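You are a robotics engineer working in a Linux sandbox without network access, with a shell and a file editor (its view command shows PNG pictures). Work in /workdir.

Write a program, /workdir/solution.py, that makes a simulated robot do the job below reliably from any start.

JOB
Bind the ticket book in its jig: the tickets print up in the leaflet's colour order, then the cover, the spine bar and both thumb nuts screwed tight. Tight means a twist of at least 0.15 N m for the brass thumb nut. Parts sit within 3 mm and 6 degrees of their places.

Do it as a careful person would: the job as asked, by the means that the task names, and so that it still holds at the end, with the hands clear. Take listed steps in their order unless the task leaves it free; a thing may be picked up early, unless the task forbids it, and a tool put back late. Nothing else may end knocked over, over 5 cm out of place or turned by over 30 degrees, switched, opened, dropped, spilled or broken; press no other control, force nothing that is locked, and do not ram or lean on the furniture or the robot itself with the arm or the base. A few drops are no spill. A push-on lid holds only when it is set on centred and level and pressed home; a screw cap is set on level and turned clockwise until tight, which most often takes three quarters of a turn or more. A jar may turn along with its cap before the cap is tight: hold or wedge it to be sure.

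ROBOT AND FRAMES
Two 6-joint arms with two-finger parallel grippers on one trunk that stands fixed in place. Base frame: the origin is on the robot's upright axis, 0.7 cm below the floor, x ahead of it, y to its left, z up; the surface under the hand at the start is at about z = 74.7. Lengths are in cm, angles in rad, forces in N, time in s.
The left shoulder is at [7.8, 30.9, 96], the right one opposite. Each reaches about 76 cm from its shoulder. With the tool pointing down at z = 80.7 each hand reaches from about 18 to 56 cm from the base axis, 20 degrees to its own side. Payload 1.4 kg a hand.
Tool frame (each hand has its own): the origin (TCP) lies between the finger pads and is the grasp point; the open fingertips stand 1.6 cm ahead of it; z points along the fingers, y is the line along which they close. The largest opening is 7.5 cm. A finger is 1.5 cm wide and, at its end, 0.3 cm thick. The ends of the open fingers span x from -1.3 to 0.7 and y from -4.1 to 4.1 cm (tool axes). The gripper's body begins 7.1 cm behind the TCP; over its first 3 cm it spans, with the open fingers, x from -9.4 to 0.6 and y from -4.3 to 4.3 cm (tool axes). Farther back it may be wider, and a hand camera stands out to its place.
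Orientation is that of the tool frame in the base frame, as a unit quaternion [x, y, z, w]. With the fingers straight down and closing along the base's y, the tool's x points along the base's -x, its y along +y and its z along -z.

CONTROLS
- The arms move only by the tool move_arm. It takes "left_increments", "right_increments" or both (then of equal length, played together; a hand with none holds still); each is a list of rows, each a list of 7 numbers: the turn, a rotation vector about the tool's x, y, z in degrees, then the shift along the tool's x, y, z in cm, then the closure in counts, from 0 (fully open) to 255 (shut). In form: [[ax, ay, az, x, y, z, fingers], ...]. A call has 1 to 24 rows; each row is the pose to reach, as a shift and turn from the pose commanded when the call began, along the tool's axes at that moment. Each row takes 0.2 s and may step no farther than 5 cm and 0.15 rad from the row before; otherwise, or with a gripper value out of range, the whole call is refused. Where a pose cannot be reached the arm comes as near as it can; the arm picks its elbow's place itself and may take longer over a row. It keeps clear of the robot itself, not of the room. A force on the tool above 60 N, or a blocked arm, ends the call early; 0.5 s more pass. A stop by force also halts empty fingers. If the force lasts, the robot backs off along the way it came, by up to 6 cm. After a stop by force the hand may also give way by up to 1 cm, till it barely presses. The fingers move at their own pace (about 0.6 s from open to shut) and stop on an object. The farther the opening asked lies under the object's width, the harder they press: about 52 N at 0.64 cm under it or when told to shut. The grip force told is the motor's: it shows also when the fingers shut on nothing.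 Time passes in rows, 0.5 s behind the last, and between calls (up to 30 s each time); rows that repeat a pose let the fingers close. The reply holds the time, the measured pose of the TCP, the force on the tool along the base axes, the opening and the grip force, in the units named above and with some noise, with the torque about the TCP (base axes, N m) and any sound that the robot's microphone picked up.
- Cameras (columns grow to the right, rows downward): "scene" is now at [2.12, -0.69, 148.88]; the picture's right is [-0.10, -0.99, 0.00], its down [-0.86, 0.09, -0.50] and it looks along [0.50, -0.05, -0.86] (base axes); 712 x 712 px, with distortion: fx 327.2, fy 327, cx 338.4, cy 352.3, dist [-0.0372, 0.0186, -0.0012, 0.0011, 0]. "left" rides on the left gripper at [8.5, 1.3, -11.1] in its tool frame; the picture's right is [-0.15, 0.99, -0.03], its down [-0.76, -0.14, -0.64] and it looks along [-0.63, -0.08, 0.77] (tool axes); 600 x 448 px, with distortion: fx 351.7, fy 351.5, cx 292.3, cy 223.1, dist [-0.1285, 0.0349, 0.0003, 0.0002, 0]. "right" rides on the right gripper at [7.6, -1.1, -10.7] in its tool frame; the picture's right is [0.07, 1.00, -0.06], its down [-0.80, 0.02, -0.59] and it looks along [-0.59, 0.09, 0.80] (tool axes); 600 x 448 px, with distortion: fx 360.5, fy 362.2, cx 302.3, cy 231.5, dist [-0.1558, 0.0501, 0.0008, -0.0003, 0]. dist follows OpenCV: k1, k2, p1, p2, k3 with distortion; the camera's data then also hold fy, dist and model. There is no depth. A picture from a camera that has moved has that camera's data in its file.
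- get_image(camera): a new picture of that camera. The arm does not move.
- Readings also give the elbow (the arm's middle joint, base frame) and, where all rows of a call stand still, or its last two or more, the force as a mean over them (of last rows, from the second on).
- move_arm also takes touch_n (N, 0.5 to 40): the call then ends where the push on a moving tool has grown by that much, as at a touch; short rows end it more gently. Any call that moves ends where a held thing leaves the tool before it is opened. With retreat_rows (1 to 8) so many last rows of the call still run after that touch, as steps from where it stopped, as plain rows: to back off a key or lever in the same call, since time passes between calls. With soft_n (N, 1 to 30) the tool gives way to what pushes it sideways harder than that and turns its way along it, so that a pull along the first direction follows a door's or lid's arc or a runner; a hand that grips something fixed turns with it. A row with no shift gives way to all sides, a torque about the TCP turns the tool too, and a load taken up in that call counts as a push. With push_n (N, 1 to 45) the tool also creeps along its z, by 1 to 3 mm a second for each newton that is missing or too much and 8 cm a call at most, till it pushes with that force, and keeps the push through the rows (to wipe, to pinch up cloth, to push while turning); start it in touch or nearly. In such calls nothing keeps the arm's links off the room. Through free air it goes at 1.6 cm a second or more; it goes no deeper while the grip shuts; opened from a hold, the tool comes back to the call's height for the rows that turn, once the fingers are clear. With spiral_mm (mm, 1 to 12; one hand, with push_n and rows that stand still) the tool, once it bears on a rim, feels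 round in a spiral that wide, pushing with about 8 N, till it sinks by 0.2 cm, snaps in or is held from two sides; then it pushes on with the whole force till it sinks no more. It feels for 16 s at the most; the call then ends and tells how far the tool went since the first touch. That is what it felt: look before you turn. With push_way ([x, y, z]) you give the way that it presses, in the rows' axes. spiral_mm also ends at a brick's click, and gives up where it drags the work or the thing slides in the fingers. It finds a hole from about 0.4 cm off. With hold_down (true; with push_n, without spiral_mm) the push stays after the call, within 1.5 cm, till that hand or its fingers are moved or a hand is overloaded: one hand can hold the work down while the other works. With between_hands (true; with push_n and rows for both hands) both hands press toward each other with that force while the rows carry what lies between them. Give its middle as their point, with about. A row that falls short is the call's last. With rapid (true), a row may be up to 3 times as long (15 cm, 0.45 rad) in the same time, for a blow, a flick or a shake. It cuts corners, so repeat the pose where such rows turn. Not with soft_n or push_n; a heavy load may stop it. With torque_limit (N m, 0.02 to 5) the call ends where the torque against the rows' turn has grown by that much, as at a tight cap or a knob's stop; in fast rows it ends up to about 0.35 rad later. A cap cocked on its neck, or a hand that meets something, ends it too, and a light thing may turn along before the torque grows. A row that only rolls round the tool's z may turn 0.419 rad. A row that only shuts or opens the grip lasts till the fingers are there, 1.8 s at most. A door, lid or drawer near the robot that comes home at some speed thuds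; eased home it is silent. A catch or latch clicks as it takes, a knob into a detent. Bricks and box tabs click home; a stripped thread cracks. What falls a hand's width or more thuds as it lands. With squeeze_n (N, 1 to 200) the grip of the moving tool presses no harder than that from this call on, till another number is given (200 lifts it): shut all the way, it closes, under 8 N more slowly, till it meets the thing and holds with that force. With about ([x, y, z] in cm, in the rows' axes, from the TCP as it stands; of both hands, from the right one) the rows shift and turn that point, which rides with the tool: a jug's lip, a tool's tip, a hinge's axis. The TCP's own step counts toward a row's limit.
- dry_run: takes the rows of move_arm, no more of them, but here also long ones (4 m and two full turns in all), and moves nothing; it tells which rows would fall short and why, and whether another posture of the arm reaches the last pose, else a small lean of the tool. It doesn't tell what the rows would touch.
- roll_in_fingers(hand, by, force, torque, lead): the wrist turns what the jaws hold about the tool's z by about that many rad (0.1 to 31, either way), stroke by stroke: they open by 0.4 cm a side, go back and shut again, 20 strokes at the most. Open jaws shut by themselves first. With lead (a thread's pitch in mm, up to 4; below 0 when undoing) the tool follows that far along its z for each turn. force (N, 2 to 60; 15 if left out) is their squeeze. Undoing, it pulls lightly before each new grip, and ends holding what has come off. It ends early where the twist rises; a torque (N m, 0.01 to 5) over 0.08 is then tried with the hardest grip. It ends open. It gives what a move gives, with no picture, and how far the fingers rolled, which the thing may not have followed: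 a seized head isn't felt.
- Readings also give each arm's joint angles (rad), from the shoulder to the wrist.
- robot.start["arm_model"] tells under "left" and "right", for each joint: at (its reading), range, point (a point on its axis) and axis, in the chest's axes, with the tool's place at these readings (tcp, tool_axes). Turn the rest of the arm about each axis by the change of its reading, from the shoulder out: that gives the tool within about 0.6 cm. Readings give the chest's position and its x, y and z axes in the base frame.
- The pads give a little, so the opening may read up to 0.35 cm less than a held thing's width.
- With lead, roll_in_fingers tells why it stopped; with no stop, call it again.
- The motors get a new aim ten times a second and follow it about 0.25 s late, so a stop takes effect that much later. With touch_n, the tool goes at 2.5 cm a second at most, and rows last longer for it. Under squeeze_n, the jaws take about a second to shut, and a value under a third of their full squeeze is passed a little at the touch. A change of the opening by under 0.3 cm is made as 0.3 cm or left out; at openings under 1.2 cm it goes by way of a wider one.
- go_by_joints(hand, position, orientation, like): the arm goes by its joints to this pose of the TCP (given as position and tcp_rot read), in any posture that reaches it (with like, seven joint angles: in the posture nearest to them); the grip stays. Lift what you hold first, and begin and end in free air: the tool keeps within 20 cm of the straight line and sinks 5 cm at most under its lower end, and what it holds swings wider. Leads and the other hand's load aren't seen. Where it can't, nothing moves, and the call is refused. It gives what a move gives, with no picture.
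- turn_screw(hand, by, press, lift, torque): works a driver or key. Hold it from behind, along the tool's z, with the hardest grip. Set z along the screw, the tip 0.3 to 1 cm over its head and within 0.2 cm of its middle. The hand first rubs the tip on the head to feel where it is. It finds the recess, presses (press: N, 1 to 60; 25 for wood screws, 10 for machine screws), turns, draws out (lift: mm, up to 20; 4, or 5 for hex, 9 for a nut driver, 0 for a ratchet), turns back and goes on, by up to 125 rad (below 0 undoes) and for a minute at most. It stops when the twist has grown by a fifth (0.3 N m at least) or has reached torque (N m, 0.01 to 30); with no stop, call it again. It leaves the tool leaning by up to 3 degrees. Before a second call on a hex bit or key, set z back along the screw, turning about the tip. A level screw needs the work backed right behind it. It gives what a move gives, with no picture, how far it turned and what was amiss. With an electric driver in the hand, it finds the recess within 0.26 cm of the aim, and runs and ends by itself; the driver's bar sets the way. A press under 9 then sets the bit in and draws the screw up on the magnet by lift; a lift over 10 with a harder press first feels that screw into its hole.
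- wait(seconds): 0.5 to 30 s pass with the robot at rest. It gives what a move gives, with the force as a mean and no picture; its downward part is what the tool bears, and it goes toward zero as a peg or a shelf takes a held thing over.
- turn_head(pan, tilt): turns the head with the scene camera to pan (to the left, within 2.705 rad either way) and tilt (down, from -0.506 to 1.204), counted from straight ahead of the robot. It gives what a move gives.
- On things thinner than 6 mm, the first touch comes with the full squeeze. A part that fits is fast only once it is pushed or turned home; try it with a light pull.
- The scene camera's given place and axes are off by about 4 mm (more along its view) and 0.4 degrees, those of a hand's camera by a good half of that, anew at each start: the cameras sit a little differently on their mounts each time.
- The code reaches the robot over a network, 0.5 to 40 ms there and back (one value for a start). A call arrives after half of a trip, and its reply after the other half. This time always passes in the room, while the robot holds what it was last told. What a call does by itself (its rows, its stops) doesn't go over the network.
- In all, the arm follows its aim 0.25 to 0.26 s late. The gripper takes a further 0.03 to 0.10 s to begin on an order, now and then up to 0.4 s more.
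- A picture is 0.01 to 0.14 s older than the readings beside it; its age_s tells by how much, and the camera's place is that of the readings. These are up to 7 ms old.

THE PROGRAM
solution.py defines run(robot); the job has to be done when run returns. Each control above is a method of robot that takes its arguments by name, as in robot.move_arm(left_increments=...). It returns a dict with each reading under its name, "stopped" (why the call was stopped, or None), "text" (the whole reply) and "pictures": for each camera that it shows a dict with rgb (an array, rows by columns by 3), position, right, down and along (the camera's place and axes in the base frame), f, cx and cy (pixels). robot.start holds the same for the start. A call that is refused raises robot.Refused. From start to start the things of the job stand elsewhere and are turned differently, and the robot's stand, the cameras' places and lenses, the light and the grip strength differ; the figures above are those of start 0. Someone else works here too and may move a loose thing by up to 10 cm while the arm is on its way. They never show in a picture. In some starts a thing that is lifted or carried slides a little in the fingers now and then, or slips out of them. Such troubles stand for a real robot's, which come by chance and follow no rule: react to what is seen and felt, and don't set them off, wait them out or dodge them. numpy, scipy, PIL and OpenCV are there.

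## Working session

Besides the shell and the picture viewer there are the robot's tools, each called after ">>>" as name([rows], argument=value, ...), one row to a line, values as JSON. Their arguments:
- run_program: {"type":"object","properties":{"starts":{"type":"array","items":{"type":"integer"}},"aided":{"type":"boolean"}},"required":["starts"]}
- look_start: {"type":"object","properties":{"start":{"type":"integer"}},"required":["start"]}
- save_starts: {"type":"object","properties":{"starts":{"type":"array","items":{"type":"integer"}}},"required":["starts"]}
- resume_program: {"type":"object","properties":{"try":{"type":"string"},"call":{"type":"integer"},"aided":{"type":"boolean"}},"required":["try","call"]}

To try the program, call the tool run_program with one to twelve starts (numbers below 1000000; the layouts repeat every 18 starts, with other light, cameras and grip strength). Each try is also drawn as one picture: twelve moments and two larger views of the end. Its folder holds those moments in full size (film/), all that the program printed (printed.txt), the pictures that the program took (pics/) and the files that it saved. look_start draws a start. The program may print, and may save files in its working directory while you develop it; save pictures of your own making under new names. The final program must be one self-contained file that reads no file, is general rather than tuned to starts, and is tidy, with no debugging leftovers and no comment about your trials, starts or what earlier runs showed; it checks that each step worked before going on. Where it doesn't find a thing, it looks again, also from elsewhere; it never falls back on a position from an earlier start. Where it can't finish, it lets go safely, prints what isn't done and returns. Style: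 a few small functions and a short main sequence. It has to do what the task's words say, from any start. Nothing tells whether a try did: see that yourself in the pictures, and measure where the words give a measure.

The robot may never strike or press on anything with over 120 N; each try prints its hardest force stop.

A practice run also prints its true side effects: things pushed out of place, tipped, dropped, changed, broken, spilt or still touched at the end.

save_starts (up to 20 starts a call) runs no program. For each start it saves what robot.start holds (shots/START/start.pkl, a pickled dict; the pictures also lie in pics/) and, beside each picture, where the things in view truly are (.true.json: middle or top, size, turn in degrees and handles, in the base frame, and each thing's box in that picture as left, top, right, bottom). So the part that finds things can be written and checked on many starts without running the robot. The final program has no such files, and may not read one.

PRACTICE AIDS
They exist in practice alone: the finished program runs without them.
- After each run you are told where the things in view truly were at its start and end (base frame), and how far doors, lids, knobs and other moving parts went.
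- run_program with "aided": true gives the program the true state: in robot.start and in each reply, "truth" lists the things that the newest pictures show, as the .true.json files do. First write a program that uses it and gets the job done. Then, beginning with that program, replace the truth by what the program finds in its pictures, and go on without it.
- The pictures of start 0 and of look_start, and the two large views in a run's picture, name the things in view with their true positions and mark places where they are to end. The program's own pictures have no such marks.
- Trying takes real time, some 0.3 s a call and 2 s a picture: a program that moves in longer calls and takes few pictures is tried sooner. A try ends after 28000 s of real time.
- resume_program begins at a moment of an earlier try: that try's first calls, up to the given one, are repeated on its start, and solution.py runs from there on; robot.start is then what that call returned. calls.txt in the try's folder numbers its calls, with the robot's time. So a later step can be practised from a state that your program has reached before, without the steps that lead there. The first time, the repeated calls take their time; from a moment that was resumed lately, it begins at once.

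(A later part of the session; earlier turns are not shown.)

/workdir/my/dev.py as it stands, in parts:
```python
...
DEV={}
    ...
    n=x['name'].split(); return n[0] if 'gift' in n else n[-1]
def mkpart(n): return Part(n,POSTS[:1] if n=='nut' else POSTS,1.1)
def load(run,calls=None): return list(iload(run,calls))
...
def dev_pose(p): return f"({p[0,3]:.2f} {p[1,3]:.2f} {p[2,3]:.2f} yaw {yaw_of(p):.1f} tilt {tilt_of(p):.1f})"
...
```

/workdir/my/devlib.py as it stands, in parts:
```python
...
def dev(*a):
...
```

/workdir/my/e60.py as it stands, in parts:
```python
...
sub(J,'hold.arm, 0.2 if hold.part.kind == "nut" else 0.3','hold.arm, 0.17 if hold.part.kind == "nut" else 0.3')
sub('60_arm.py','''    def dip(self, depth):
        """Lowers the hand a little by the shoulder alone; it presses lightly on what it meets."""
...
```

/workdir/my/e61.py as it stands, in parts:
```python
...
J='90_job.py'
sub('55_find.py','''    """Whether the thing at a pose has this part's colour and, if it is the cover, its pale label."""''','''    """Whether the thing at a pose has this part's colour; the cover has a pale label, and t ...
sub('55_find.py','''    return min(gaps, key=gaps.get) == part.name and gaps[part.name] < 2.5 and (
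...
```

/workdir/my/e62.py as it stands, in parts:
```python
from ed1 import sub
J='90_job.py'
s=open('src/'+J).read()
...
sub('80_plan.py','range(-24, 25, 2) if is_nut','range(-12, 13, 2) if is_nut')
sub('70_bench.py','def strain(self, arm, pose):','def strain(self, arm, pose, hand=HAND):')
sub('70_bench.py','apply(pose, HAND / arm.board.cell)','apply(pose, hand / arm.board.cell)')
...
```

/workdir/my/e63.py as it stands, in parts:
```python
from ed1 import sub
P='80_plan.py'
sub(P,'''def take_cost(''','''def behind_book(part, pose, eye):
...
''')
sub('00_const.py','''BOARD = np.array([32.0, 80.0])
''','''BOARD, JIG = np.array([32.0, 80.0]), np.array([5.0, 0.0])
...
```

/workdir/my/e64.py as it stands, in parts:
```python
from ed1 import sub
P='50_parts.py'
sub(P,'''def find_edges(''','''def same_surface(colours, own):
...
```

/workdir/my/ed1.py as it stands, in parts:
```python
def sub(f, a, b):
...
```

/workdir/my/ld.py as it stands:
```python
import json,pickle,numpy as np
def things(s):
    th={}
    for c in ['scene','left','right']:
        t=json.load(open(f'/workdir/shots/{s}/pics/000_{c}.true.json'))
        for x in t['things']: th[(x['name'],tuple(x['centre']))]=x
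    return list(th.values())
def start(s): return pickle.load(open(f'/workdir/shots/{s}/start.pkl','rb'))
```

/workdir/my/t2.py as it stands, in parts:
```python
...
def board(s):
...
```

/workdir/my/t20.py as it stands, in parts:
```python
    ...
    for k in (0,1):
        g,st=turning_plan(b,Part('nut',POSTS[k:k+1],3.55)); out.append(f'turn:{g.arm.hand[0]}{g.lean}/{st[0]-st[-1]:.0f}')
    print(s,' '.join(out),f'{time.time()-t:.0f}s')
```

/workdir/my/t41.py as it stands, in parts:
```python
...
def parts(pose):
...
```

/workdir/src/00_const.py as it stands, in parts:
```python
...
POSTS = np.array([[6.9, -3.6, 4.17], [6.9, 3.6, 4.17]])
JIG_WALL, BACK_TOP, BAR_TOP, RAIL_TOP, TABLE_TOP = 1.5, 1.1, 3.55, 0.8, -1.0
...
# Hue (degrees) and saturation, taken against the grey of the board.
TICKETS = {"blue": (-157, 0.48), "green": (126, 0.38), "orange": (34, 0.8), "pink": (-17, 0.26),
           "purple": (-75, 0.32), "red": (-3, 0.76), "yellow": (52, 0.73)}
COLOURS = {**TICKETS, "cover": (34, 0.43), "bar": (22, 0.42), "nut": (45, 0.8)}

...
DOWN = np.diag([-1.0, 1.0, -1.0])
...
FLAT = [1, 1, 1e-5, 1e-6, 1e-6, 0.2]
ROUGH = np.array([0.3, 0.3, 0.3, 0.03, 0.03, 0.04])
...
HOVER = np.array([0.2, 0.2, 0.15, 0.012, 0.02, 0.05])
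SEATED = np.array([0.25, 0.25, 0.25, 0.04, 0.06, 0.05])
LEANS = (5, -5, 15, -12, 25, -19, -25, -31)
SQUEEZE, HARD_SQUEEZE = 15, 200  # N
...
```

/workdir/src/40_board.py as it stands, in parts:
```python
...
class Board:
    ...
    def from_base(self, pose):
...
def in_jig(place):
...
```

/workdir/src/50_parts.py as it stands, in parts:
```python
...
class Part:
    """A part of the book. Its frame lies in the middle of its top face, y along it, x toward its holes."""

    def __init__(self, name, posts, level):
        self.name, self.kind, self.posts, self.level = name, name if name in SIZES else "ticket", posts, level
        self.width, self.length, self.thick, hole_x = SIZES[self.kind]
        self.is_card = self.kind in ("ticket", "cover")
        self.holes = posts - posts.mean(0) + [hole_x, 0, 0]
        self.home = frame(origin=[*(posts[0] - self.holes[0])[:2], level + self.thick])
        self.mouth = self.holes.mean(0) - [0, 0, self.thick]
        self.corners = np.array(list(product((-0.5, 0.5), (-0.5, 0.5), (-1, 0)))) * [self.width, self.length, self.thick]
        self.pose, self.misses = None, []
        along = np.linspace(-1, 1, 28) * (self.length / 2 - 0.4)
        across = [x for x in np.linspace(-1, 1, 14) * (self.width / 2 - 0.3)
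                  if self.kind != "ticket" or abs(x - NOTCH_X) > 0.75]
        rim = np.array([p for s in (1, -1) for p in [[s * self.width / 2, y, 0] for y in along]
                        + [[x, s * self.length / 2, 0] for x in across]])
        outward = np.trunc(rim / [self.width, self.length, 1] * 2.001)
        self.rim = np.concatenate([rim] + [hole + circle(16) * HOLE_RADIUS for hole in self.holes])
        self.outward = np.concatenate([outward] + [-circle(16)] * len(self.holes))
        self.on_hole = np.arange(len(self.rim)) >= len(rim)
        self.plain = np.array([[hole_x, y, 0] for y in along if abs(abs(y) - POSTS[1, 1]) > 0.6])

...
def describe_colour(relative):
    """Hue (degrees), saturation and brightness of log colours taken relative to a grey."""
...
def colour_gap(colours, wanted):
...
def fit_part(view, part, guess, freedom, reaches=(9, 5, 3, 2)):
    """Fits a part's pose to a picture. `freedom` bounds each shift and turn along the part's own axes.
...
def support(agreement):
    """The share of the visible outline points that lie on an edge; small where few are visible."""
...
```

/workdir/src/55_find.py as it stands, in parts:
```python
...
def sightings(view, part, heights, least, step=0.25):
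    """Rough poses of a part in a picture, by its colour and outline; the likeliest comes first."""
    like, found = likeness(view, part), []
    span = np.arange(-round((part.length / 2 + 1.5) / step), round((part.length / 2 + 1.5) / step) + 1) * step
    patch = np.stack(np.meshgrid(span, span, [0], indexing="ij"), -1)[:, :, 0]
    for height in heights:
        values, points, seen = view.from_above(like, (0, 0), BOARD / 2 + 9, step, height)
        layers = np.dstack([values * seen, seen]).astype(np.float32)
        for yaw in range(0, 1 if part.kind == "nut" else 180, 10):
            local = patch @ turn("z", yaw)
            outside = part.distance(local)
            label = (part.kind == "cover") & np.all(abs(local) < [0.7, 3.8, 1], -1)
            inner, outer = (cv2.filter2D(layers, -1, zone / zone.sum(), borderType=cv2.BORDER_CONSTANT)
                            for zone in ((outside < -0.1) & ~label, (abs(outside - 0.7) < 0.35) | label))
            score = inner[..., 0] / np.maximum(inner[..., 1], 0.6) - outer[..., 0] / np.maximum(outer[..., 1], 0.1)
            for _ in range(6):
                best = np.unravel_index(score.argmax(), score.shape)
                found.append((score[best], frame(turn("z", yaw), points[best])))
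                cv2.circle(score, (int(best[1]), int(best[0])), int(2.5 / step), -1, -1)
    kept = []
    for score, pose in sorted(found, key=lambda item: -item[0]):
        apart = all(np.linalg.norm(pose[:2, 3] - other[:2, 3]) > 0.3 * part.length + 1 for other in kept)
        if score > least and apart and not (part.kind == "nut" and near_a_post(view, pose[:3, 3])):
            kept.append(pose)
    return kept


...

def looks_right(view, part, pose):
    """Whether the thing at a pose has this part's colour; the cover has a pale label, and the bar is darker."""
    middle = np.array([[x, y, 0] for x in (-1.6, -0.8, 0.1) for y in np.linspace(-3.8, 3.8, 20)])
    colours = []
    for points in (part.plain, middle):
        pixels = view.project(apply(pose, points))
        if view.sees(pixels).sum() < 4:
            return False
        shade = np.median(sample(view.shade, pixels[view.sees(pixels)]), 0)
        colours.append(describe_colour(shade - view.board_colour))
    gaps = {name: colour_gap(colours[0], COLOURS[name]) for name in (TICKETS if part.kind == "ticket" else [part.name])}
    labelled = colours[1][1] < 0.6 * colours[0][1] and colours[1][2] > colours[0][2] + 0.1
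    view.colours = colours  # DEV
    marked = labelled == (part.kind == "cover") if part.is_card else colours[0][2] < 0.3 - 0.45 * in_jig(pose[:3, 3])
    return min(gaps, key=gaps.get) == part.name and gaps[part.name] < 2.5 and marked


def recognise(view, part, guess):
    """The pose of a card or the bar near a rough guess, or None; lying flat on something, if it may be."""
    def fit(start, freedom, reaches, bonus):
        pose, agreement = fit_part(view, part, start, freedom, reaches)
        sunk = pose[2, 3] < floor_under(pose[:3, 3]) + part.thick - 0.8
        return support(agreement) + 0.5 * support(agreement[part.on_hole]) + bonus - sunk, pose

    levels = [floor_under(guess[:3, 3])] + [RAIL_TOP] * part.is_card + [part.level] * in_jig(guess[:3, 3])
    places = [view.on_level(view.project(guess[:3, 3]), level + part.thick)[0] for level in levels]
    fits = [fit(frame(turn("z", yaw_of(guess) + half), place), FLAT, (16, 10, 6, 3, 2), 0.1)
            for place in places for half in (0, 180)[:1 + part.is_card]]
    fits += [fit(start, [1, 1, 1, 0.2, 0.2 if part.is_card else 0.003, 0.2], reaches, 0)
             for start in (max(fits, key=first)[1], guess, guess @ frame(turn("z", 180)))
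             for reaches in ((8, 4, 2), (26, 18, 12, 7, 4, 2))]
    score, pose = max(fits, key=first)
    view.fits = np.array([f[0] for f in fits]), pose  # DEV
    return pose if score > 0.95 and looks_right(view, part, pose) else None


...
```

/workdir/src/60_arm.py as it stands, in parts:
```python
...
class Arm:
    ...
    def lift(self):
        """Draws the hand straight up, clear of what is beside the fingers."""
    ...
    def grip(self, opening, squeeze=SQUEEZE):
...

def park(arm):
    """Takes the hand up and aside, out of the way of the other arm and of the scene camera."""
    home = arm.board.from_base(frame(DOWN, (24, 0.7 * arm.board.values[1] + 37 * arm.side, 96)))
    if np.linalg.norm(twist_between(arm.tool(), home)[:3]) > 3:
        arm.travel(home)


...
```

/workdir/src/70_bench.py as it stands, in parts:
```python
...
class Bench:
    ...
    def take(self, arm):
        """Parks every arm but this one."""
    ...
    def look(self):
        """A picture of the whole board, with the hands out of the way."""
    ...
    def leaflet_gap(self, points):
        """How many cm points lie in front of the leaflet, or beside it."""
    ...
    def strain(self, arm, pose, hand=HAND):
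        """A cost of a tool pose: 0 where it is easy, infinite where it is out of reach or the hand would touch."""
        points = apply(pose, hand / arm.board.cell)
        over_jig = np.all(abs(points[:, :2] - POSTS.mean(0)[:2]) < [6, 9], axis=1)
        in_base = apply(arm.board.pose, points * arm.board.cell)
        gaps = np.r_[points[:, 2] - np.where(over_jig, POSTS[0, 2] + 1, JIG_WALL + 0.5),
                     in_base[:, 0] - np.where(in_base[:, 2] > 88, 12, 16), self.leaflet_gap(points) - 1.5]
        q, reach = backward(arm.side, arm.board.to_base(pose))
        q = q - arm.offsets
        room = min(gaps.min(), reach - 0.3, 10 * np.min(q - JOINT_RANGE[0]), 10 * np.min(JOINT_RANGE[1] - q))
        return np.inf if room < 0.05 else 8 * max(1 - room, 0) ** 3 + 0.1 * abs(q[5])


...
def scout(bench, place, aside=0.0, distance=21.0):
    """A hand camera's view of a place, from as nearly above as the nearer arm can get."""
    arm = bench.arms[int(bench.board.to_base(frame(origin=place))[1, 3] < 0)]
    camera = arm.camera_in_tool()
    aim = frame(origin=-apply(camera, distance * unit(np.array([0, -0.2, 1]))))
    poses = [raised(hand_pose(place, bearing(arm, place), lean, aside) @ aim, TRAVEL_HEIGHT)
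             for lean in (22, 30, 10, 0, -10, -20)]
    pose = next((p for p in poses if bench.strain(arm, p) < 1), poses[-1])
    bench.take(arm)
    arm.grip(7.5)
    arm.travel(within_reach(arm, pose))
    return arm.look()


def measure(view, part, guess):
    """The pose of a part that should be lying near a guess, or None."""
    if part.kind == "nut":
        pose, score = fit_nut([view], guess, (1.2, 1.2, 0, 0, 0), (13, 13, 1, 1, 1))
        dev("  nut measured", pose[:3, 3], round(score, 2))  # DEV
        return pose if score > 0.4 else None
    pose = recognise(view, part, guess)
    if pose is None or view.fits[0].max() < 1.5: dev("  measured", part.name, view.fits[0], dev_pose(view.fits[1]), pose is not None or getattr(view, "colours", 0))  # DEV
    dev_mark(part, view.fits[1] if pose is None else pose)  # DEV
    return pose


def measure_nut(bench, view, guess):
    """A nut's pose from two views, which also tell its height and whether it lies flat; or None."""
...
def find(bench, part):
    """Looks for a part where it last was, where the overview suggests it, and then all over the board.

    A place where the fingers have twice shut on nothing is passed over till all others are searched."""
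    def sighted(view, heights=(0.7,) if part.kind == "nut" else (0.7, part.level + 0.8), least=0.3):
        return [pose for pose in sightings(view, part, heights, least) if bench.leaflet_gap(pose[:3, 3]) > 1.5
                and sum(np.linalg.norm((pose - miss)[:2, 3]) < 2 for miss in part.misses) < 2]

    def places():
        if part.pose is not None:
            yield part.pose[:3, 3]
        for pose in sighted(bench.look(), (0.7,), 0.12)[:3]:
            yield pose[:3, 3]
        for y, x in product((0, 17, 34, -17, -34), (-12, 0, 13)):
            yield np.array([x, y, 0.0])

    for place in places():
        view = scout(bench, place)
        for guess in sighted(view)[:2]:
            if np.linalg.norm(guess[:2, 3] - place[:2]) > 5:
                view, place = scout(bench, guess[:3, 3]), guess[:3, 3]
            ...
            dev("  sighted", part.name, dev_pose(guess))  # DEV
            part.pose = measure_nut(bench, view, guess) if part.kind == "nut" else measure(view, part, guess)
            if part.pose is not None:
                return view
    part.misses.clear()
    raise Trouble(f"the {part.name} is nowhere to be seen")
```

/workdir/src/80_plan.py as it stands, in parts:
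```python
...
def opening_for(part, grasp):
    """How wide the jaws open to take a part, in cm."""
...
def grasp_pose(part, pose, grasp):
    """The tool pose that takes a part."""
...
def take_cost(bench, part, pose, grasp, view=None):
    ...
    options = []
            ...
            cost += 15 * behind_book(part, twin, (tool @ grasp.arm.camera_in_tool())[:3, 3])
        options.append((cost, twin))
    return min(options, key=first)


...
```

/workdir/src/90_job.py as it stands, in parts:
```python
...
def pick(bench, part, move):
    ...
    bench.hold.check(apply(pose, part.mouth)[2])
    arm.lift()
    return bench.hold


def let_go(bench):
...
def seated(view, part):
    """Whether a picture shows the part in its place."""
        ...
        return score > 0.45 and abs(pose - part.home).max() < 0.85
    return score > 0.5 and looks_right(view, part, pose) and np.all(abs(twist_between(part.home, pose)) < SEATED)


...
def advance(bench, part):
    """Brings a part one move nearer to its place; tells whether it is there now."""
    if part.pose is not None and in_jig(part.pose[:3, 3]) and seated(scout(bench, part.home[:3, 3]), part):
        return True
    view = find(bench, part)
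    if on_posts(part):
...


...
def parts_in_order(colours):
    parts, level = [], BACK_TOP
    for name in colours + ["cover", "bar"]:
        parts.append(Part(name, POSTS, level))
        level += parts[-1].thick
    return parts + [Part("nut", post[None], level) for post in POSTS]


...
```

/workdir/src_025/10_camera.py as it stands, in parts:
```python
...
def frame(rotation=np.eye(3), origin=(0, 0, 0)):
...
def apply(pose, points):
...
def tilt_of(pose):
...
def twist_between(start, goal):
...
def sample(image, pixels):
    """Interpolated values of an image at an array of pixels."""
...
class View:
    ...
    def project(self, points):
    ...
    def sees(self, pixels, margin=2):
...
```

```bash
cd /workdir; grep -B3 -A3 "] plan orange" runs/029_start13/dev.txt | tail -16 | cut -c1-220; for r in 029_start16:504 029_start24:506 029_start21:251 029_start29:400 029_start29:465; do d=${r%:*}; c=${r#*:}; echo "#### $r"; grep -v aiming runs/$d/dev.txt | grep -B6 -A5 "^\[$c\] TROUBLE" | cut -c1-200; done
```

```text
--
[503] TROUBLE the orange is nowhere to be seen
[514]   sighted orange (16.25 12.50 2.10 yaw 10.0 tilt 0.0)
[514]   measured orange [1.01 0.89 0.86 0.87 0.77 0.91 0.73 0.6  0.62 0.8 ] (19.12 11.88 0.20 yaw 1.3 tilt 0.0) True
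[514] plan orange 21.4 left (-90, -38, 2.5, 30, 4) from (19.12 11.88 0.20 yaw 1.3 tilt 0.0) to (-7.00 0.00 0.20 yaw 60.0 tilt 0.0)
[518]   view NOT placed 0.6400709219858156
[518]   measured orange [0.57 0.47 0.56 0.78 0.85 0.63 0.36 1.15 0.74 0.82] (19.84 11.77 2.01 yaw -5.8 tilt 35.0) True
[518] TROUBLE the orange doesn't lie as it did
--
[671] TROUBLE the orange is nowhere to be seen
[682]   sighted orange (16.25 12.50 2.10 yaw 10.0 tilt 0.0)
[682]   measured orange [0.87 0.92 0.75 0.99 0.9  0.87 0.6  0.66 0.62 0.94] (17.31 12.63 1.00 yaw -173.6 tilt 0.0) True
[682] plan orange 12.6 left (90, -38, 0, 30, 0) from (17.31 12.63 1.00 yaw -173.6 tilt 0.0) to (-7.00 0.00 0.20 yaw -120.0 tilt 0.0)
[685]   measured orange [0.94 0.24 1.21 0.54 1.21 1.19 0.72 0.45 0.49 0.83] (18.00 12.89 1.00 yaw -175.8 tilt 0.0) True
[685]   SHIFTED [ 0.69  0.26 -0.    0.    0.   -2.28]
[688]   view NOT placed 0.6794354838709677
#### 029_start16:504
[485] == STEP 9 nut t 344.2 538.3 real 940
[492]   sighted nut (14.00 8.00 0.70 yaw -0.0 tilt 0.0)
[495]   nut flat [14.13  8.08  0.99] 1.08 free (14.16 8.09 0.99 yaw 120.2 tilt 3.1) 1.08
[495] plan nut 4.7 right (90, -31, 0, 0, 0) from (14.13 8.08 1.00 yaw -60.0 tilt 0.0) to True
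[499]   nut measured [14.1   8.06  1.  ] 0.9
[504]   nut measured [15.01  8.05  1.  ] 0.01
[504] TROUBLE the nut doesn't lie as it did
[506]   resync [ -0.2   14.04 -65.11  48.69 -10.44  -6.78]
[515]   sighted nut (12.75 17.50 0.70 yaw -0.0 tilt 0.0)
[518]   nut flat [12.9  17.38  1.08] 1.18 free (12.94 17.31 1.04 yaw -173.4 tilt 6.0) 1.18
[518] plan nut 5.1 left (90, -25, 0, 0, 0) from (12.90 17.38 1.00 yaw -100.0 tilt 0.0) to (-9.00 0.00 1.00 yaw -0.0 tilt 0.0)
[522]   nut measured [12.95 17.36  1.  ] 0.96
#### 029_start24:506
[489]   lowered 0.69 (4.95 -0.09 2.86 yaw 0.1 tilt 3.9) [0.6, -0.1, -1.1]
[493]   seated? (4.94 -0.09 2.67 yaw 0.3 tilt 0.2) 0.83 home (5.00 0.00 2.75 yaw -0.0 tilt 0.0)
[493] == STEP 8 bar t 514.6 557.4 real 1042
[500]   sighted bar (-13.75 -11.75 0.70 yaw 10.0 tilt 0.0)
[500] plan bar 3.1 left (90, -25, 0, 0, 0) from (-13.60 -11.93 0.80 yaw -174.2 tilt 0.0) to True
[506]   measured bar [0.39 0.27 0.39 0.19 0.41 0.19 0.41] (-15.01 -10.72 1.76 yaw 177.3 tilt 18.3) 0
[506] TROUBLE the bar doesn't lie as it did
[515]   sighted bar (-8.75 -8.25 0.70 yaw -0.0 tilt 0.0)
[515] plan bar 3.1 left (90, -25, 0, 0, 0) from (-8.74 -8.06 0.80 yaw -175.8 tilt 0.0) to True
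[528]   gripped 1.3 [ 0.02  0.12  0.   -0.51  0.58  0.11]
[529]     held (-8.78 -8.07 0.80 yaw -175.7 tilt 0.0) 1.0 moved [ 0.01  0.04  0.01 -0.   -0.    0.2 ] 1.3
[551]     aim 6 [ 0.03 -0.    0.18 -0.77 -0.78  0.08] [0.02 0.01 0.01]
#### 029_start21:251
[230]   gripped 4.87 [ 0.08  0.04  0.04  0.24 -0.49 -0.1 ]
[231]     held (-3.81 -30.81 1.00 yaw -173.2 tilt 0.0) 1.0 moved [ 0.11  0.    0.   -0.    0.   -0.03] 4.87
[238]   set down (-7.06 -0.05 0.91 yaw 150.3 tilt 0.6) for (-7.00 0.00 0.87 yaw 150.0 tilt 0.0)
[247]   sighted yellow (-6.25 -0.75 0.70 yaw 140.0 tilt 0.0)
[247] plan yellow 1.7 left (90, 25, 0, 0, 0) from (-5.89 -0.90 0.20 yaw 144.0 tilt 0.0) to True
[251]   measured yellow [ 0.43  0.53  0.6   0.37  0.28  0.3   0.35  0.37  0.4  -0.34] (-5.59 -0.72 1.00 yaw 140.6 tilt 0.0) 0
[251] TROUBLE the yellow doesn't lie as it did
[255]   sighted yellow (-8.75 2.50 0.70 yaw 140.0 tilt 0.0)
[255] plan yellow 2.3 left (90, 25, 0, 0, 0) from (-8.38 2.52 0.20 yaw 144.1 tilt 0.0) to True
[268]   gripped 4.86 [-0.1   0.11  0.02  0.13  0.18 -0.19]
[269]     held (-8.45 2.58 0.21 yaw 144.0 tilt 0.2) 1.0 moved [-0.11  0.12 -0.03  0.   -0.   -0.08] 4.86
[284]     aim 3 [ 0.02  0.    0.13 -0.06 -0.27 -0.06] [0.02 0.01 0.01]
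#### 029_start29:400
[371] plan purple 7.6 left (-90, -19, 0, 0, 0) from (4.25 22.40 1.11 yaw 150.1 tilt 15.5) to (-7.00 0.00 0.20 yaw 30.0 tilt 0.0)
[378]   SHIFTED [ 0.23 -0.09  0.    0.43  0.61  1.69]
[388]   UNSETTLED [-0.44  0.1  -0.94  0.43  0.94 -0.04]
[389]   SHIFTED [ 0.38 -0.1  -0.    0.75  0.22  1.58]
[399]   UNSETTLED [-0.39  0.14 -1.06  0.6   1.22 -0.01]
[400]   gripped 1.3 [ 0.57 -0.18  1.13 -0.85 -1.71  0.26]
[400] TROUBLE the purple isn't between the fingers
[407]   sighted purple (3.50 23.00 0.70 yaw 160.0 tilt 0.0)
[407] plan purple 6.3 left (-90, -12, -1.6, 0, 0) from (3.30 22.89 0.83 yaw 161.6 tilt 13.6) to (-7.00 3.00 0.20 yaw 30.0 tilt 0.0)
[420]   gripped 4.93 [-0.07 -0.    0.04  0.17  0.1  -0.27]
[421]     held (3.27 22.97 0.83 yaw 161.7 tilt 13.6) 0.88 moved [-0.05  0.1  -0.01  0.01 -0.   -0.05] 4.93
[427]   set down (-7.00 3.11 1.68 yaw 30.3 tilt 0.3) for (-7.00 3.00 1.66 yaw 30.0 tilt 0.0)
#### 029_start29:465
[427]   set down (-7.00 3.11 1.68 yaw 30.3 tilt 0.3) for (-7.00 3.00 1.66 yaw 30.0 tilt 0.0)
[437]   sighted purple (-7.00 3.00 0.70 yaw 30.0 tilt 0.0)
[437] plan purple 0.4 right (-90, 5, 0, 0, 0) from (-6.97 3.26 0.20 yaw 30.3 tilt 0.0) to True
[449]   gripped 5.02 [ 0.03  0.01 -0.06 -0.03 -0.1   0.12]
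[450]     held (-6.93 3.28 0.20 yaw 30.3 tilt 0.1) 1.0 moved [ 0.01  0.05 -0.02 -0.   -0.    0.03] 5.02
[464] stopped stopped in row 2 (right hand): the held thing left the tool; the commanded pose is now the measured one [-0.3, 0.0, 0.1] [-0.03, 0.03, -0.01]
[465] TROUBLE stopped in row 2 (right hand): the held thing left the tool; the commanded pose is now the measured one
[472]   seated? (4.99 0.02 2.32 yaw -0.1 tilt 0.2) 0.92 home (5.00 0.00 2.30 yaw -0.0 tilt 0.0)
[472] == STEP 6 pink t 536.9 586.8 real 1102
[478]   sighted pink (7.50 -31.00 0.70 yaw 30.0 tilt 0.0)
[478] plan pink 1.8 right (90, -12, 0, 0, 0) from (7.21 -31.05 1.00 yaw -152.9 tilt 0.0) to True
[498]   gripped 5.02 [ 0.07  0.05  0.07 -0.01 -0.3   0.05]
```

```bash
cd /workdir; python3 - <<'EOF'
import glob,re
rows=[]
for f in sorted(glob.glob('runs/02[359]_*/dev.txt')):
    for l in open(f):
        m=re.match(r'\[(\d+)\]\s+measured (\w+) \[([^\]]*)\] (\([^)]*\)) True',l)
        if m: rows.append((max(map(float,m[3].split())),f.split('/')[1],m[1],m[2],m[4]))
for r in sorted(rows)[:45]: print(*r)
print(len(rows))
EOF
```

```text
0.96 025_start8 670 bar (5.56 -0.84 4.40 yaw -3.0 tilt 3.4)
0.97 025_start8 627 bar (5.64 -0.73 4.29 yaw -2.5 tilt 2.8)
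0.99 023_start8 361 bar (24.44 -1.69 -0.33 yaw -4.8 tilt 4.0)
0.99 025_start8 714 bar (6.25 -0.33 3.55 yaw -0.2 tilt 0.0)
0.99 029_start13 682 orange (17.31 12.63 1.00 yaw -173.6 tilt 0.0)
1.0 025_start8 648 bar (5.55 -0.81 4.39 yaw -2.9 tilt 3.4)
1.01 023_start7 458 bar (24.99 -6.53 -0.66 yaw 85.6 tilt 53.4)
1.01 029_start13 349 orange (18.97 12.15 0.19 yaw -176.3 tilt 2.0)
1.01 029_start13 514 orange (19.12 11.88 0.20 yaw 1.3 tilt 0.0)
1.02 025_start8 561 bar (6.27 -0.37 3.55 yaw 0.0 tilt 0.0)
1.02 025_start8 692 bar (6.28 -0.36 3.55 yaw 0.0 tilt 0.0)
1.04 023_start8 353 bar (24.96 -2.81 -0.75 yaw 5.3 tilt 3.3)
1.04 025_start8 514 bar (5.56 -0.80 4.34 yaw -2.9 tilt 3.2)
1.05 023_start8 365 bar (26.03 -5.54 -1.47 yaw 90.9 tilt 47.2)
1.05 025_start8 536 bar (6.29 -0.35 3.55 yaw -0.3 tilt 0.0)
1.06 029_start8 528 bar (-17.14 6.41 -0.15 yaw -161.8 tilt 9.9)
1.07 023_start9 79 orange (-5.00 16.35 1.00 yaw -159.1 tilt 0.0)
1.08 029_start8 522 bar (-17.16 6.72 0.40 yaw 18.1 tilt 7.6)
1.09 023_start8 359 bar (25.45 -2.54 -1.00 yaw 5.8 tilt 3.3)
1.09 025_start8 583 bar (5.59 -0.80 4.30 yaw -2.6 tilt 2.8)
1.1 023_start8 384 bar (26.06 -4.23 -1.55 yaw 74.1 tilt 42.4)
1.1 029_start8 531 bar (-17.13 6.37 -0.20 yaw -161.6 tilt 10.4)
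1.11 023_start7 109 orange (27.54 -4.78 -0.69 yaw 173.2 tilt 13.6)
1.11 023_start8 363 bar (25.88 -4.93 -1.20 yaw 95.6 tilt 45.5)
1.12 025_start8 605 bar (5.73 -0.73 4.16 yaw -1.9 tilt 2.2)
1.13 029_start8 526 bar (-17.16 6.46 -0.11 yaw -161.8 tilt 9.4)
1.14 023_start8 393 bar (26.09 -4.08 -1.54 yaw 73.0 tilt 41.3)
1.15 029_start13 518 orange (19.84 11.77 2.01 yaw -5.8 tilt 35.0)
1.15 029_start22 263 yellow (-7.18 0.28 0.20 yaw -60.5 tilt 0.0)
1.16 023_start8 355 bar (25.93 -4.53 -1.23 yaw 95.2 tilt 45.3)
1.16 023_start8 371 bar (25.89 -4.58 -1.41 yaw 80.5 tilt 44.5)
1.2 023_start8 357 bar (24.29 -1.67 -0.23 yaw 1.5 tilt 0.3)
1.2 029_start22 260 yellow (-7.18 0.28 0.20 yaw -60.5 tilt 0.0)
1.21 029_start13 685 orange (18.00 12.89 1.00 yaw -175.8 tilt 0.0)
1.33 025_start13 518 pink (-4.32 -15.83 1.03 yaw -157.9 tilt 0.5)
1.37 023_start4 275 blue (-4.15 15.68 1.00 yaw 3.2 tilt 0.0)
1.39 029_start22 383 blue (-4.15 15.68 1.00 yaw 3.1 tilt 0.0)
1.39 029_start8 163 orange (5.01 0.11 1.50 yaw 0.2 tilt 0.0)
1.4 025_start5 328 purple (-4.68 15.83 1.00 yaw 0.6 tilt 0.0)
1.4 025_start5 449 bar (-13.85 19.30 0.80 yaw 38.5 tilt 0.0)
1.41 025_start15 393 pink (7.07 -31.31 1.00 yaw -179.6 tilt 0.0)
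1.41 029_start8 148 orange (5.01 0.12 1.50 yaw 0.2 tilt 0.0)
1.42 029_start21 462 purple (-4.35 30.52 1.00 yaw -32.6 tilt 0.0)
1.44 023_start3 38 red (6.89 -31.10 0.81 yaw 165.0 tilt 7.8)
1.44 025_start13 522 pink (-4.33 -15.83 1.00 yaw -157.9 tilt 0.0)
84
```

```bash
cd /workdir/my; cat > t48.py <<'EOF'
from dev import *
for run,cs in (('029_start13',(349,514,518,682,685)),('023_start9',(79,)),('029_start22',(260,263)),('025_start13',(518,)),('029_start8',(522,526,528,531))):
    for v in load(run,cs):
        n,P=v.r['marks'][-1]; p=mkpart(n); r=recognise(v,p,P); _,ag=fit_part(v,p,v.fits[1],FLAT,(2,))
        print(run,v.r['call'],n,v.fits[0].max().round(2),r is not None,dev_pose(v.fits[1]),'hole',round(support(ag[p.on_hole]),2),getattr(v,'colours',0))
EOF
python3 t48.py; python3 see.py 029_start8 522 526 531 540 ; grep -v aiming ../runs/029_start8/dev.txt | awk '/STEP 8/{f=1} /STEP 9/{f=0} f' | cut -c1-200
```

```text
029_start13 349 orange 1.1 True (17.48 12.87 1.13 yaw -168.1 tilt 3.3) hole 1.0 [array([23.24,  0.6 , -0.09]), array([41.92,  0.44,  0.19])]
029_start13 514 orange 1.04 True (18.04 12.66 1.00 yaw -177.4 tilt 0.0) hole 0.84 [array([26.05,  0.56,  0.  ]), array([42.54,  0.43,  0.17])]
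029_start13 518 orange 1.19 True (19.80 11.83 2.05 yaw -5.4 tilt 34.8) hole 1.0 [array([34.48,  0.31, -0.25]), array([39.97,  0.35, -0.2 ])]
029_start13 682 orange 1.07 True (17.63 12.80 1.05 yaw -169.0 tilt 4.6) hole 1.0 [array([22.02,  0.6 , -0.08]), array([41.76,  0.44,  0.17])]
029_start13 685 orange 1.25 True (18.14 12.82 1.00 yaw -178.2 tilt 0.0) hole 1.0 [array([23.29,  0.56,  0.01]), array([41.06,  0.43,  0.27])]
023_start9 79 orange 1.6 True (-5.00 16.35 1.00 yaw -159.1 tilt 0.0) hole 1.0 [array([37.14,  0.95,  0.03]), array([32.13,  0.86, -0.22])]
029_start22 260 yellow 1.2 True (-7.18 0.28 0.20 yaw -60.5 tilt 0.0) hole 0.5 [array([66.51,  0.52,  0.49]), array([51.08,  0.46,  0.25])]
029_start22 263 yellow 1.18 True (-7.19 0.28 0.20 yaw -60.5 tilt 0.0) hole 0.53 [array([58.32,  0.46,  0.43]), array([48.97,  0.41,  0.24])]
025_start13 518 pink 1.45 True (-4.32 -15.82 1.00 yaw -157.9 tilt 0.0) hole 1.0 [array([-10.07,   0.07,   1.08]), array([-10.25,   0.18,   0.85])]
029_start8 522 bar 1.08 True (-17.16 6.72 0.40 yaw 18.1 tilt 7.6) hole 0.59 [array([20.89,  0.42, -0.36]), array([29.99,  0.35, -0.28])]
029_start8 526 bar 1.13 True (-17.16 6.46 -0.11 yaw -161.8 tilt 9.4) hole 0.81 [array([20.19,  0.32, -0.19]), array([39.71,  0.37, -0.56])]
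029_start8 528 bar 1.06 True (-17.14 6.40 -0.16 yaw -161.8 tilt 10.0) hole 0.81 [array([20.06,  0.37, -0.3 ]), array([27.01,  0.36, -0.59])]
029_start8 531 bar 1.1 True (-17.13 6.37 -0.21 yaw -161.6 tilt 10.5) hole 0.81 [array([20.87,  0.41, -0.39]), array([26.46,  0.42, -0.61])]
[487] == STEP 8 bar t 445.6 544.8 real 976
[494]   sighted bar (6.00 -0.50 3.55 yaw -0.0 tilt 0.0)
[494]   measured bar [0.57 1.1  1.07 1.07 1.07 1.07 1.07 1.07] (6.28 -0.35 3.55 yaw -0.6 tilt 0.0) [array([34.26,  0.44,  0.05]), array([34.56,  0.44,  0.06])]
[500]   sighted bar (14.50 18.75 3.55 yaw 10.0 tilt 0.0)
[500]   measured bar [0.36 0.21 0.5  0.42 0.21 0.42 0.18] (15.09 19.43 0.48 yaw 3.9 tilt 8.9) 0
[508]   sighted bar (6.00 -3.00 3.55 yaw -0.0 tilt 0.0)
[508]   measured bar [0.79 0.53 0.74 0.66 0.68 0.57 0.68 0.57] (8.51 -1.52 0.80 yaw 0.9 tilt 0.0) 0
[513]   sighted bar (6.25 0.00 3.55 yaw -0.0 tilt 0.0)
[513]   measured bar [0.58 0.7  0.8  0.86 0.78 0.81 0.78 0.81] (6.15 0.71 4.59 yaw 3.4 tilt 3.8) 0
[519]   sighted bar (-17.25 40.25 0.70 yaw 100.0 tilt 0.0)
[519]   measured bar [0.57 0.49 0.57 0.54 0.47 0.54 0.47] (-17.54 40.05 -0.20 yaw 99.6 tilt 0.0) 0
[522]   sighted bar (-17.25 8.00 3.55 yaw 20.0 tilt 0.0)
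[522]   measured bar [1.05 1.08 1.08 0.48 0.63 0.48 0.62] (-17.16 6.72 0.40 yaw 18.1 tilt 7.6) True
[522] plan bar 7.3 left (90, -5, 1.6, 0, 0) from (-17.16 6.72 0.40 yaw -161.9 tilt 7.6) to (-7.00 0.00 0.80 yaw 30.0 tilt 0.0)
[526]   measured bar [0.88 1.04 1.13 1.1  1.1  1.1  1.1 ] (-17.16 6.46 -0.11 yaw -161.8 tilt 9.4) True
[526]   SHIFTED [ 0.   -0.26 -0.5  -1.69 -0.61  0.19]
[528]   measured bar [0.94 0.98 0.89 1.06 0.79 1.06 0.79] (-17.14 6.41 -0.15 yaw -161.8 tilt 9.9) True
[531]   measured bar [0.87 0.89 0.88 1.1  1.1  1.1  1.1 ] (-17.13 6.37 -0.20 yaw -161.6 tilt 10.4) True
[532]   gripped 1.33 [-0.04  0.09 -0.01  0.08  0.06 -0.11]
[533]     held (-17.32 6.30 -0.20 yaw -160.7 tilt 10.5) 0.63 moved [-0.16 -0.06  0.01 -0.05  0.15  0.83] 1.33
[538]     held (-7.27 -0.07 4.24 yaw -150.6 tilt 1.5) 0.58 moved [ 0.    0.03 -0.   -0.   -0.   -0.13] 1.31
[540]   set down (-7.01 -0.02 0.97 yaw -150.4 tilt 0.4) for (-7.00 0.00 0.88 yaw -150.0 tilt 0.0)
[548]   sighted bar (-7.00 0.25 0.70 yaw 30.0 tilt 0.0)
[548] plan bar 1.5 left (90, -12, 0, 0, 0) from (-6.91 0.32 0.80 yaw -150.8 tilt 0.0) to True
[560]   gripped 1.24 [ 0.03 -0.05  0.11 -0.05 -0.17 -0.  ]
[561]     held (-6.94 0.29 0.80 yaw -150.6 tilt 0.1) 0.99 moved [-0.02  0.    0.01 -0.    0.    0.01] 1.24
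[605]     aim 15 [ 0.   -0.04  0.3  -1.1  -0.13  0.03] [0.07 0.03 0.  ]
[607]     depth 0.21 (6.79 0.09 4.71 yaw -180.0 tilt 0.8) [-6.7, 4.2, -0.4]
[609]     held (6.80 0.09 4.40 yaw -179.8 tilt 0.7) 0.69 moved [ 0.   -0.04  0.    0.    0.    0.14] 1.24
[609]     depth 0.52 (6.79 0.13 4.40 yaw -180.0 tilt 0.7) [-4.2, 2.2, 0.8]
[609]   LANDED 0 [0. 0. 0.]
[610]   lowered 1.32 (6.91 -0.10 3.84 yaw 179.9 tilt 0.6) [3.3, -1.8, 0.7]
[614]   seated? (6.97 0.08 3.55 yaw -0.0 tilt 0.0) 0.72 home (6.90 0.00 3.55 yaw -0.0 tilt 0.0)
```

View /workdir/my/m.png

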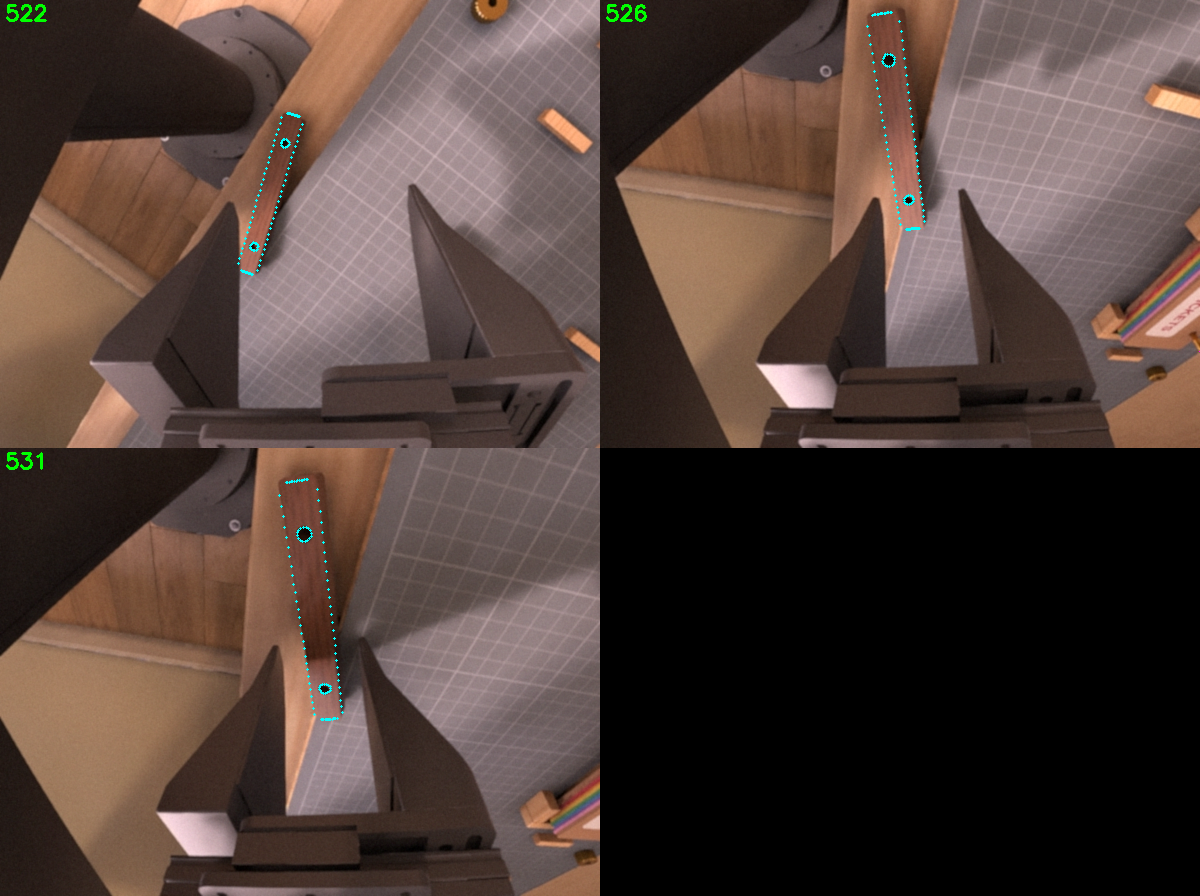

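```bash
cd /workdir; grep -h TEXT runs/029_*/dev.txt | cut -d' ' -f2- | cut -c1-110 | sed 's/[0-9.]\+/N/g' | sort | uniq -c | sort -rn | head; cat > my/e65.py <<'EOF'
from ed1 import sub
J='90_job.py'
sub('00_const.py','''"orange": (34, 0.8), "pink": (-17, 0.26),
           "purple": (-75, 0.32), "red": (-3, 0.76), "yellow": (52, 0.73)}''','''"orange": (35, 0.8), "pink": (-14, 0.29),
           "purple": (-73, 0.32), "red": (-1, 0.79), "yellow": (56, 0.78)}''')
sub('00_const.py','SEATED = np.array([0.25, 0.25, 0.25, 0.04, 0.06, 0.05])\n','')
sub('50_parts.py','def __init__(self, name, posts, level):','def __init__(self, name, posts, level, beneath="cover"):')
sub('50_parts.py','self.pose, self.misses = None, []','self.beneath, self.pose, self.misses, self.failures = beneath, None, [], []')
s=open('src/55_find.py').read()
a=s.index('def looks_right('); b=s.index('def recognise(')
s=s[:a]+'''def looks_right(view, part, pose):
    """Whether the thing at a pose has this part's colour; the cover has a pale label, and the bar is darker."""
    middle = np.array([[x, y, 0] for x in (-1.6, -0.8, 0.1) for y in np.linspace(-3.8, 3.8, 20)])
    colours = []
    for points in (part.plain, middle):
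        pixels = view.project(apply(pose, points))
        if view.sees(pixels).sum() < 4:
            return False
        shade = np.median(sample(view.shade, pixels[view.sees(pixels)]), 0)
        colours.append(describe_colour(shade - view.board_colour))
    view.colours = colours  # DEV
    (own, label), stacked = colours, in_jig(pose[:3, 3])
    gap = colour_gap(own, COLOURS[part.name])
    if part.kind == "bar":
        return gap < 2.5 and own[2] < (-0.15 if stacked else 0.3)
    rivals = [part.beneath] if stacked else list(TICKETS) if part.kind == "ticket" else []
    labelled = label[1] < 0.6 * own[1] and label[2] > own[2] + 0.1
    return (gap < 3 and labelled == (part.kind == "cover")
            and all(gap <= colour_gap(own, COLOURS[rival]) for rival in rivals))


'''+s[b:]
open('src/55_find.py','w').write(s)
sub('55_find.py','def recognise(view, part, guess):','def recognise(view, part, guess, least=0.95):')
sub('55_find.py','score > 0.95 and','score > least and')
sub('70_bench.py','def measure(view, part, guess):','def measure(view, part, guess, least=0.95):')
sub('70_bench.py','pose = recognise(view, part, guess)','pose = recognise(view, part, guess, least)')
sub('70_bench.py','''            part.pose = measure_nut(bench, view, guess) if part.kind == "nut" else measure(view, part, guess)
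''','''            part.pose = (measure_nut(bench, view, guess) if part.kind == "nut"
                         else measure(view, part, guess, 1.12 if part.is_card else 0.95))
''')
sub('70_bench.py','''            yield part.pose[:3, 3]
        for pose in sighted(bench.look(), (0.7,), 0.12)[:3]:
            yield pose[:3, 3]
''','''            yield part.pose[:3, 3], 0
        likely = [pose[:3, 3] for pose in sighted(bench.look(), (0.7,), 0.12)[:4]]
        yield from [*product(likely[:1], (0, -25)), *product(likely[1:], (0,))]
''')
sub('70_bench.py','yield np.array([x, y, 0.0])','yield np.array([x, y, 0.0]), 0')
sub('70_bench.py','''    for place in places():
        view = scout(bench, place)
''','''    for place, aside in places():
        view = scout(bench, place, aside)
''')
sub(J,'''    return score > 0.5 and looks_right(view, part, pose) and np.all(abs(twist_between(part.home, pose)) < SEATED)
''','''    off = abs(apply(pose, part.holes) - apply(part.home, part.holes)).max()
    return score > 0.42 and off < 0.3 and tilt_of(pose) < 6 and looks_right(view, part, pose)
''')
sub(J,'''    if part.pose is not None and in_jig(part.pose[:3, 3]) and seated(scout(bench, part.home[:3, 3]), part):
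        return True
''','''    if part.pose is not None and in_jig(part.pose[:3, 3]):
        if any(seated(scout(bench, part.home[:3, 3], aside), part) for aside in (0, 25, -25)):
            return True
''')
sub(J,'''    parts, level = [], BACK_TOP
    for name in colours + ["cover", "bar"]:
        parts.append(Part(name, POSTS, level))
''','''    parts, level = [], BACK_TOP
    for name in colours + ["cover", "bar"]:
        parts.append(Part(name, POSTS, level, parts[-1].name if parts else "back"))
''')
sub(J,'Part("nut", post[None], level)','Part("nut", post[None], level, "bar")')
sub('50_parts.py','level, beneath="cover"):','level, beneath):')
sub('00_const.py','"cover": (34, 0.43), "bar"','"back": (34, 0.43), "cover": (34, 0.43), "bar"')
# parked hand
sub('60_arm.py','''def park(arm):
    """Takes the hand up and aside, out of the way of the other arm and of the scene camera."""
    home = arm.board.from_base(frame(DOWN, (24, 0.7 * arm.board.values[1] + 37 * arm.side, 96)))
''','''def parking_place(board, side):
    return 24, 0.7 * board.values[1] + 37 * side, 96


def park(arm):
    """Takes the hand up and aside, out of the way of the other arm and of the scene camera."""
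    home = arm.board.from_base(frame(DOWN, parking_place(arm.board, arm.side)))
''')
sub('70_bench.py','''self.leaflet_gap(points) - 1.5]
''','''self.leaflet_gap(points) - 1.5,
                     arm.side * (in_base[:, 1] - parking_place(arm.board, -arm.side)[1]) - 14]
''')
# failed grasps
sub(J,'''    bench.take(arm)
    arm.grip(opening_for(part, grasp))
''','''    part.failures.append(grasp_pose(part, pose, grasp))
    bench.take(arm)
    arm.grip(opening_for(part, grasp))
''')
sub(J,'''    arm.lift()
    return bench.hold
''','''    arm.lift()
    part.failures.clear()
    return bench.hold
''')
sub('80_plan.py','''        options.append((cost, twin))
''','''            cost += 3 * sum(np.all(abs(twist_between(tool, failed)) < 5 * ROUGH) for failed in part.failures)
        options.append((cost, twin))
''')
EOF
PYTHONPATH=my python3 my/e65.py; sed -i 's/POSTS,1.1)/POSTS,1.1,"back")/' my/dev.py; sed -i 's/POSTS\[k:k+1\],3.55)/POSTS[k:k+1],3.55,"bar")/' my/t20.py; my/exp.sh "aim=1"; cd my; (python3 t20.py 0 1 2 3 4 5 6 7 8 > /tmp/a.txt &  python3 t20.py 9 10 11 12 13 14 15 16 17 > /tmp/b.txt; wait); cat /tmp/a.txt /tmp/b.txt; grep -l read_leaflet t*.py
```

```text
0 red:r5 ora:l-12h2 yel:l-12h2 gre:r5 blu:l-12h2 pur:r-5 pin:r5 cov:r5 bar:r5 nut:r5 nut:l-25 bac:r5>rail>r5>rail>r5>rail> turn:r0/165 turn:r0/165 3s
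1 red:r15 ora:r5 yel:l-5 gre:r5 blu:l-5 pur:l5>rail>l-5 pin:l-5 cov:r5 bar:r5 nut:r25 nut:r5 bac:r5>rail>r5>rail>r5>rail> turn:r0/165 turn:r0/165 3s
2 red:r-25h2 ora:l-5s yel:l5 gre:r-25h2 blu:r-25h2 pur:l5 pin:l5 cov:l5 bar:r-31 nut:l-19 nut:r-19 bac:l-5>rail>l-5>rail>l-5>rail> turn:l-34/150 turn:l-12/165 3s
3 red:r-12>(-7,0)>l25sh2 ora:r-31>(-7,0)>l25sh2 yel:r-12>(-7,0)>l25sh2 gre:l15k20>(-7,0)>l25sh2 blu:l25k20>(-7,0)>l25sh2 pur:l15sh4 pin:l25sh2 cov:l-31h6 bar:l25sh6 nut:r-31 nut:l-31 bac:l25s>(-7,0)>l25sh2 turn:l-44/90 turn:l-44/120 6s
4 red:l5>(-7,0)>r5 ora:l-31 yel:l5>(-7,0)>r5 gre:r5 blu:r-5 pur:r5 pin:r5 cov:r5 bar:r-5 nut:r5 nut:r5 bac:r5>rail>r5>rail>r5>rail> turn:r0/165 turn:r-12/165 4s
5 red:l-19 ora:l-19 yel:r5 gre:r-19 blu:r15 pur:l5>rail>r-5 pin:r5 cov:r5 bar:r25s nut:l-25 nut:r5 bac:r5>rail>r5>rail>r5>rail> turn:r0/165 turn:r-12/165 3s
6 red:l25 ora:l25 yel:r-31sh2 gre:r5>rail>l-19s blu:l25 pur:r-31sh2 pin:l15s cov:r-31sh2 bar:l-25h2 nut:r-25 nut:r-25 turn:l-44/120 turn:l-34/150 3s
7 red:l-5 ora:r-12>(-7,-3)>l5 yel:l5 gre:r15>(-7,0)>l5 blu:r-12>(-7,-3)>l5 pur:l5 pin:l5 cov:l5 bar:l15k10>(-7,0)>l5 nut:r-31 nut:l-25 bac:l5>rail>l5>rail>l5>rail> turn:l-12/165 turn:l-12/165 6s
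8 red:l-12 ora:l-12 yel:l-12 gre:r-12 blu:r-12 pur:l-5h2 pin:r-12 cov:r-12 bar:l-12h2 nut:l-19 nut:r5 bac:l-12>rail>l-12>rail>l-12>rail> turn:r-12/165 turn:l-12/165 3s
9 red:r-5 ora:l5>rail>l-5 yel:r-5 gre:l5>rail>l-5 blu:l-5 pur:r-5 pin:r-5 cov:l5>rail>l-5 bar:r-12 nut:r5 nut:r5 bac:r-5>rail>r-5>rail>r-5>rail> turn:r-12/165 turn:l-12/165 3s
10 red:l5 ora:l5 yel:l5 gre:r-12>rail>l5 blu:r-31h2 pur:r-31h2 pin:l5 cov:l5 bar:l5 nut:r-25 nut:l5 bac:l5>rail>l5>rail>l5>rail> turn:l0/165 turn:l0/165 3s
11 red:r5 ora:r5 yel:r5 gre:l15>(-7,0)>r5 blu:l5>rail>r15 pur:l25k-10>(-7,0)>r5 pin:r-12h2 cov:l25sk10>(-7,0)>r5 bar:r5 nut:r15 nut:l5 bac:r5>rail>r5>rail>r5>rail> turn:r-24/150 turn:r-44/135 7s
12 red:r-31 ora:l5 yel:l5 gre:l5 blu:r-31 pur:l5 pin:l5 cov:r-5>rail>l5 bar:l5 nut:l5 nut:l5 bac:l5>rail>l5>rail>l5>rail> turn:l0/165 turn:l0/165 3s
13 red:l-25h2 ora:r-5 yel:r-5 gre:r-5 blu:l25s pur:l-12>(-7,0)>r-5 pin:r-5 cov:r-19 bar:l29st-5>(-7,0)>r-12 nut:r5 nut:r5 bac:r-5>rail>r-5>rail>r-5>rail> turn:r-12/165 turn:r-24/150 4s
14 red:r-5>rail>l15 ora:l-5 yel:r-25h2 gre:l5 blu:l5 pur:r-25h2 pin:l5 cov:l5 bar:r15k-10>(-7,0)>l5 nut:l5 nut:l5 bac:l5>rail>l5>rail>l5>rail> turn:l-12/165 turn:l0/165 4s
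15 red:l5 ora:r-25 yel:l5 gre:r5>rail>r-25 blu:l5 pur:l5 pin:r-25 cov:l-12 bar:r-25s nut:r-19 bac:l-5>rail>l-5>rail>l-5>rail> turn:l-24/150 turn:l-12/165 3s
16 red:r5 ora:r-5 yel:r5 gre:l-31h2 blu:l-31h2 pur:l5>rail>l-31h2 pin:r5 cov:r5 bar:r5 nut:r5 nut:r-31 bac:r5>rail>r5>rail>r5>rail> turn:r-12/165 turn:r-12/165 4s
17 red:l-5 ora:r-25h2 yel:l5 gre:r-5>(-7,0)>l5 blu:l5 pur:r-25h2 pin:l5 cov:l5 bar:l5 nut:l5 nut:r-19 bac:l5>rail>l5>rail>l5>rail> turn:l-12/165 turn:l-12/165 4s
t19.py
```

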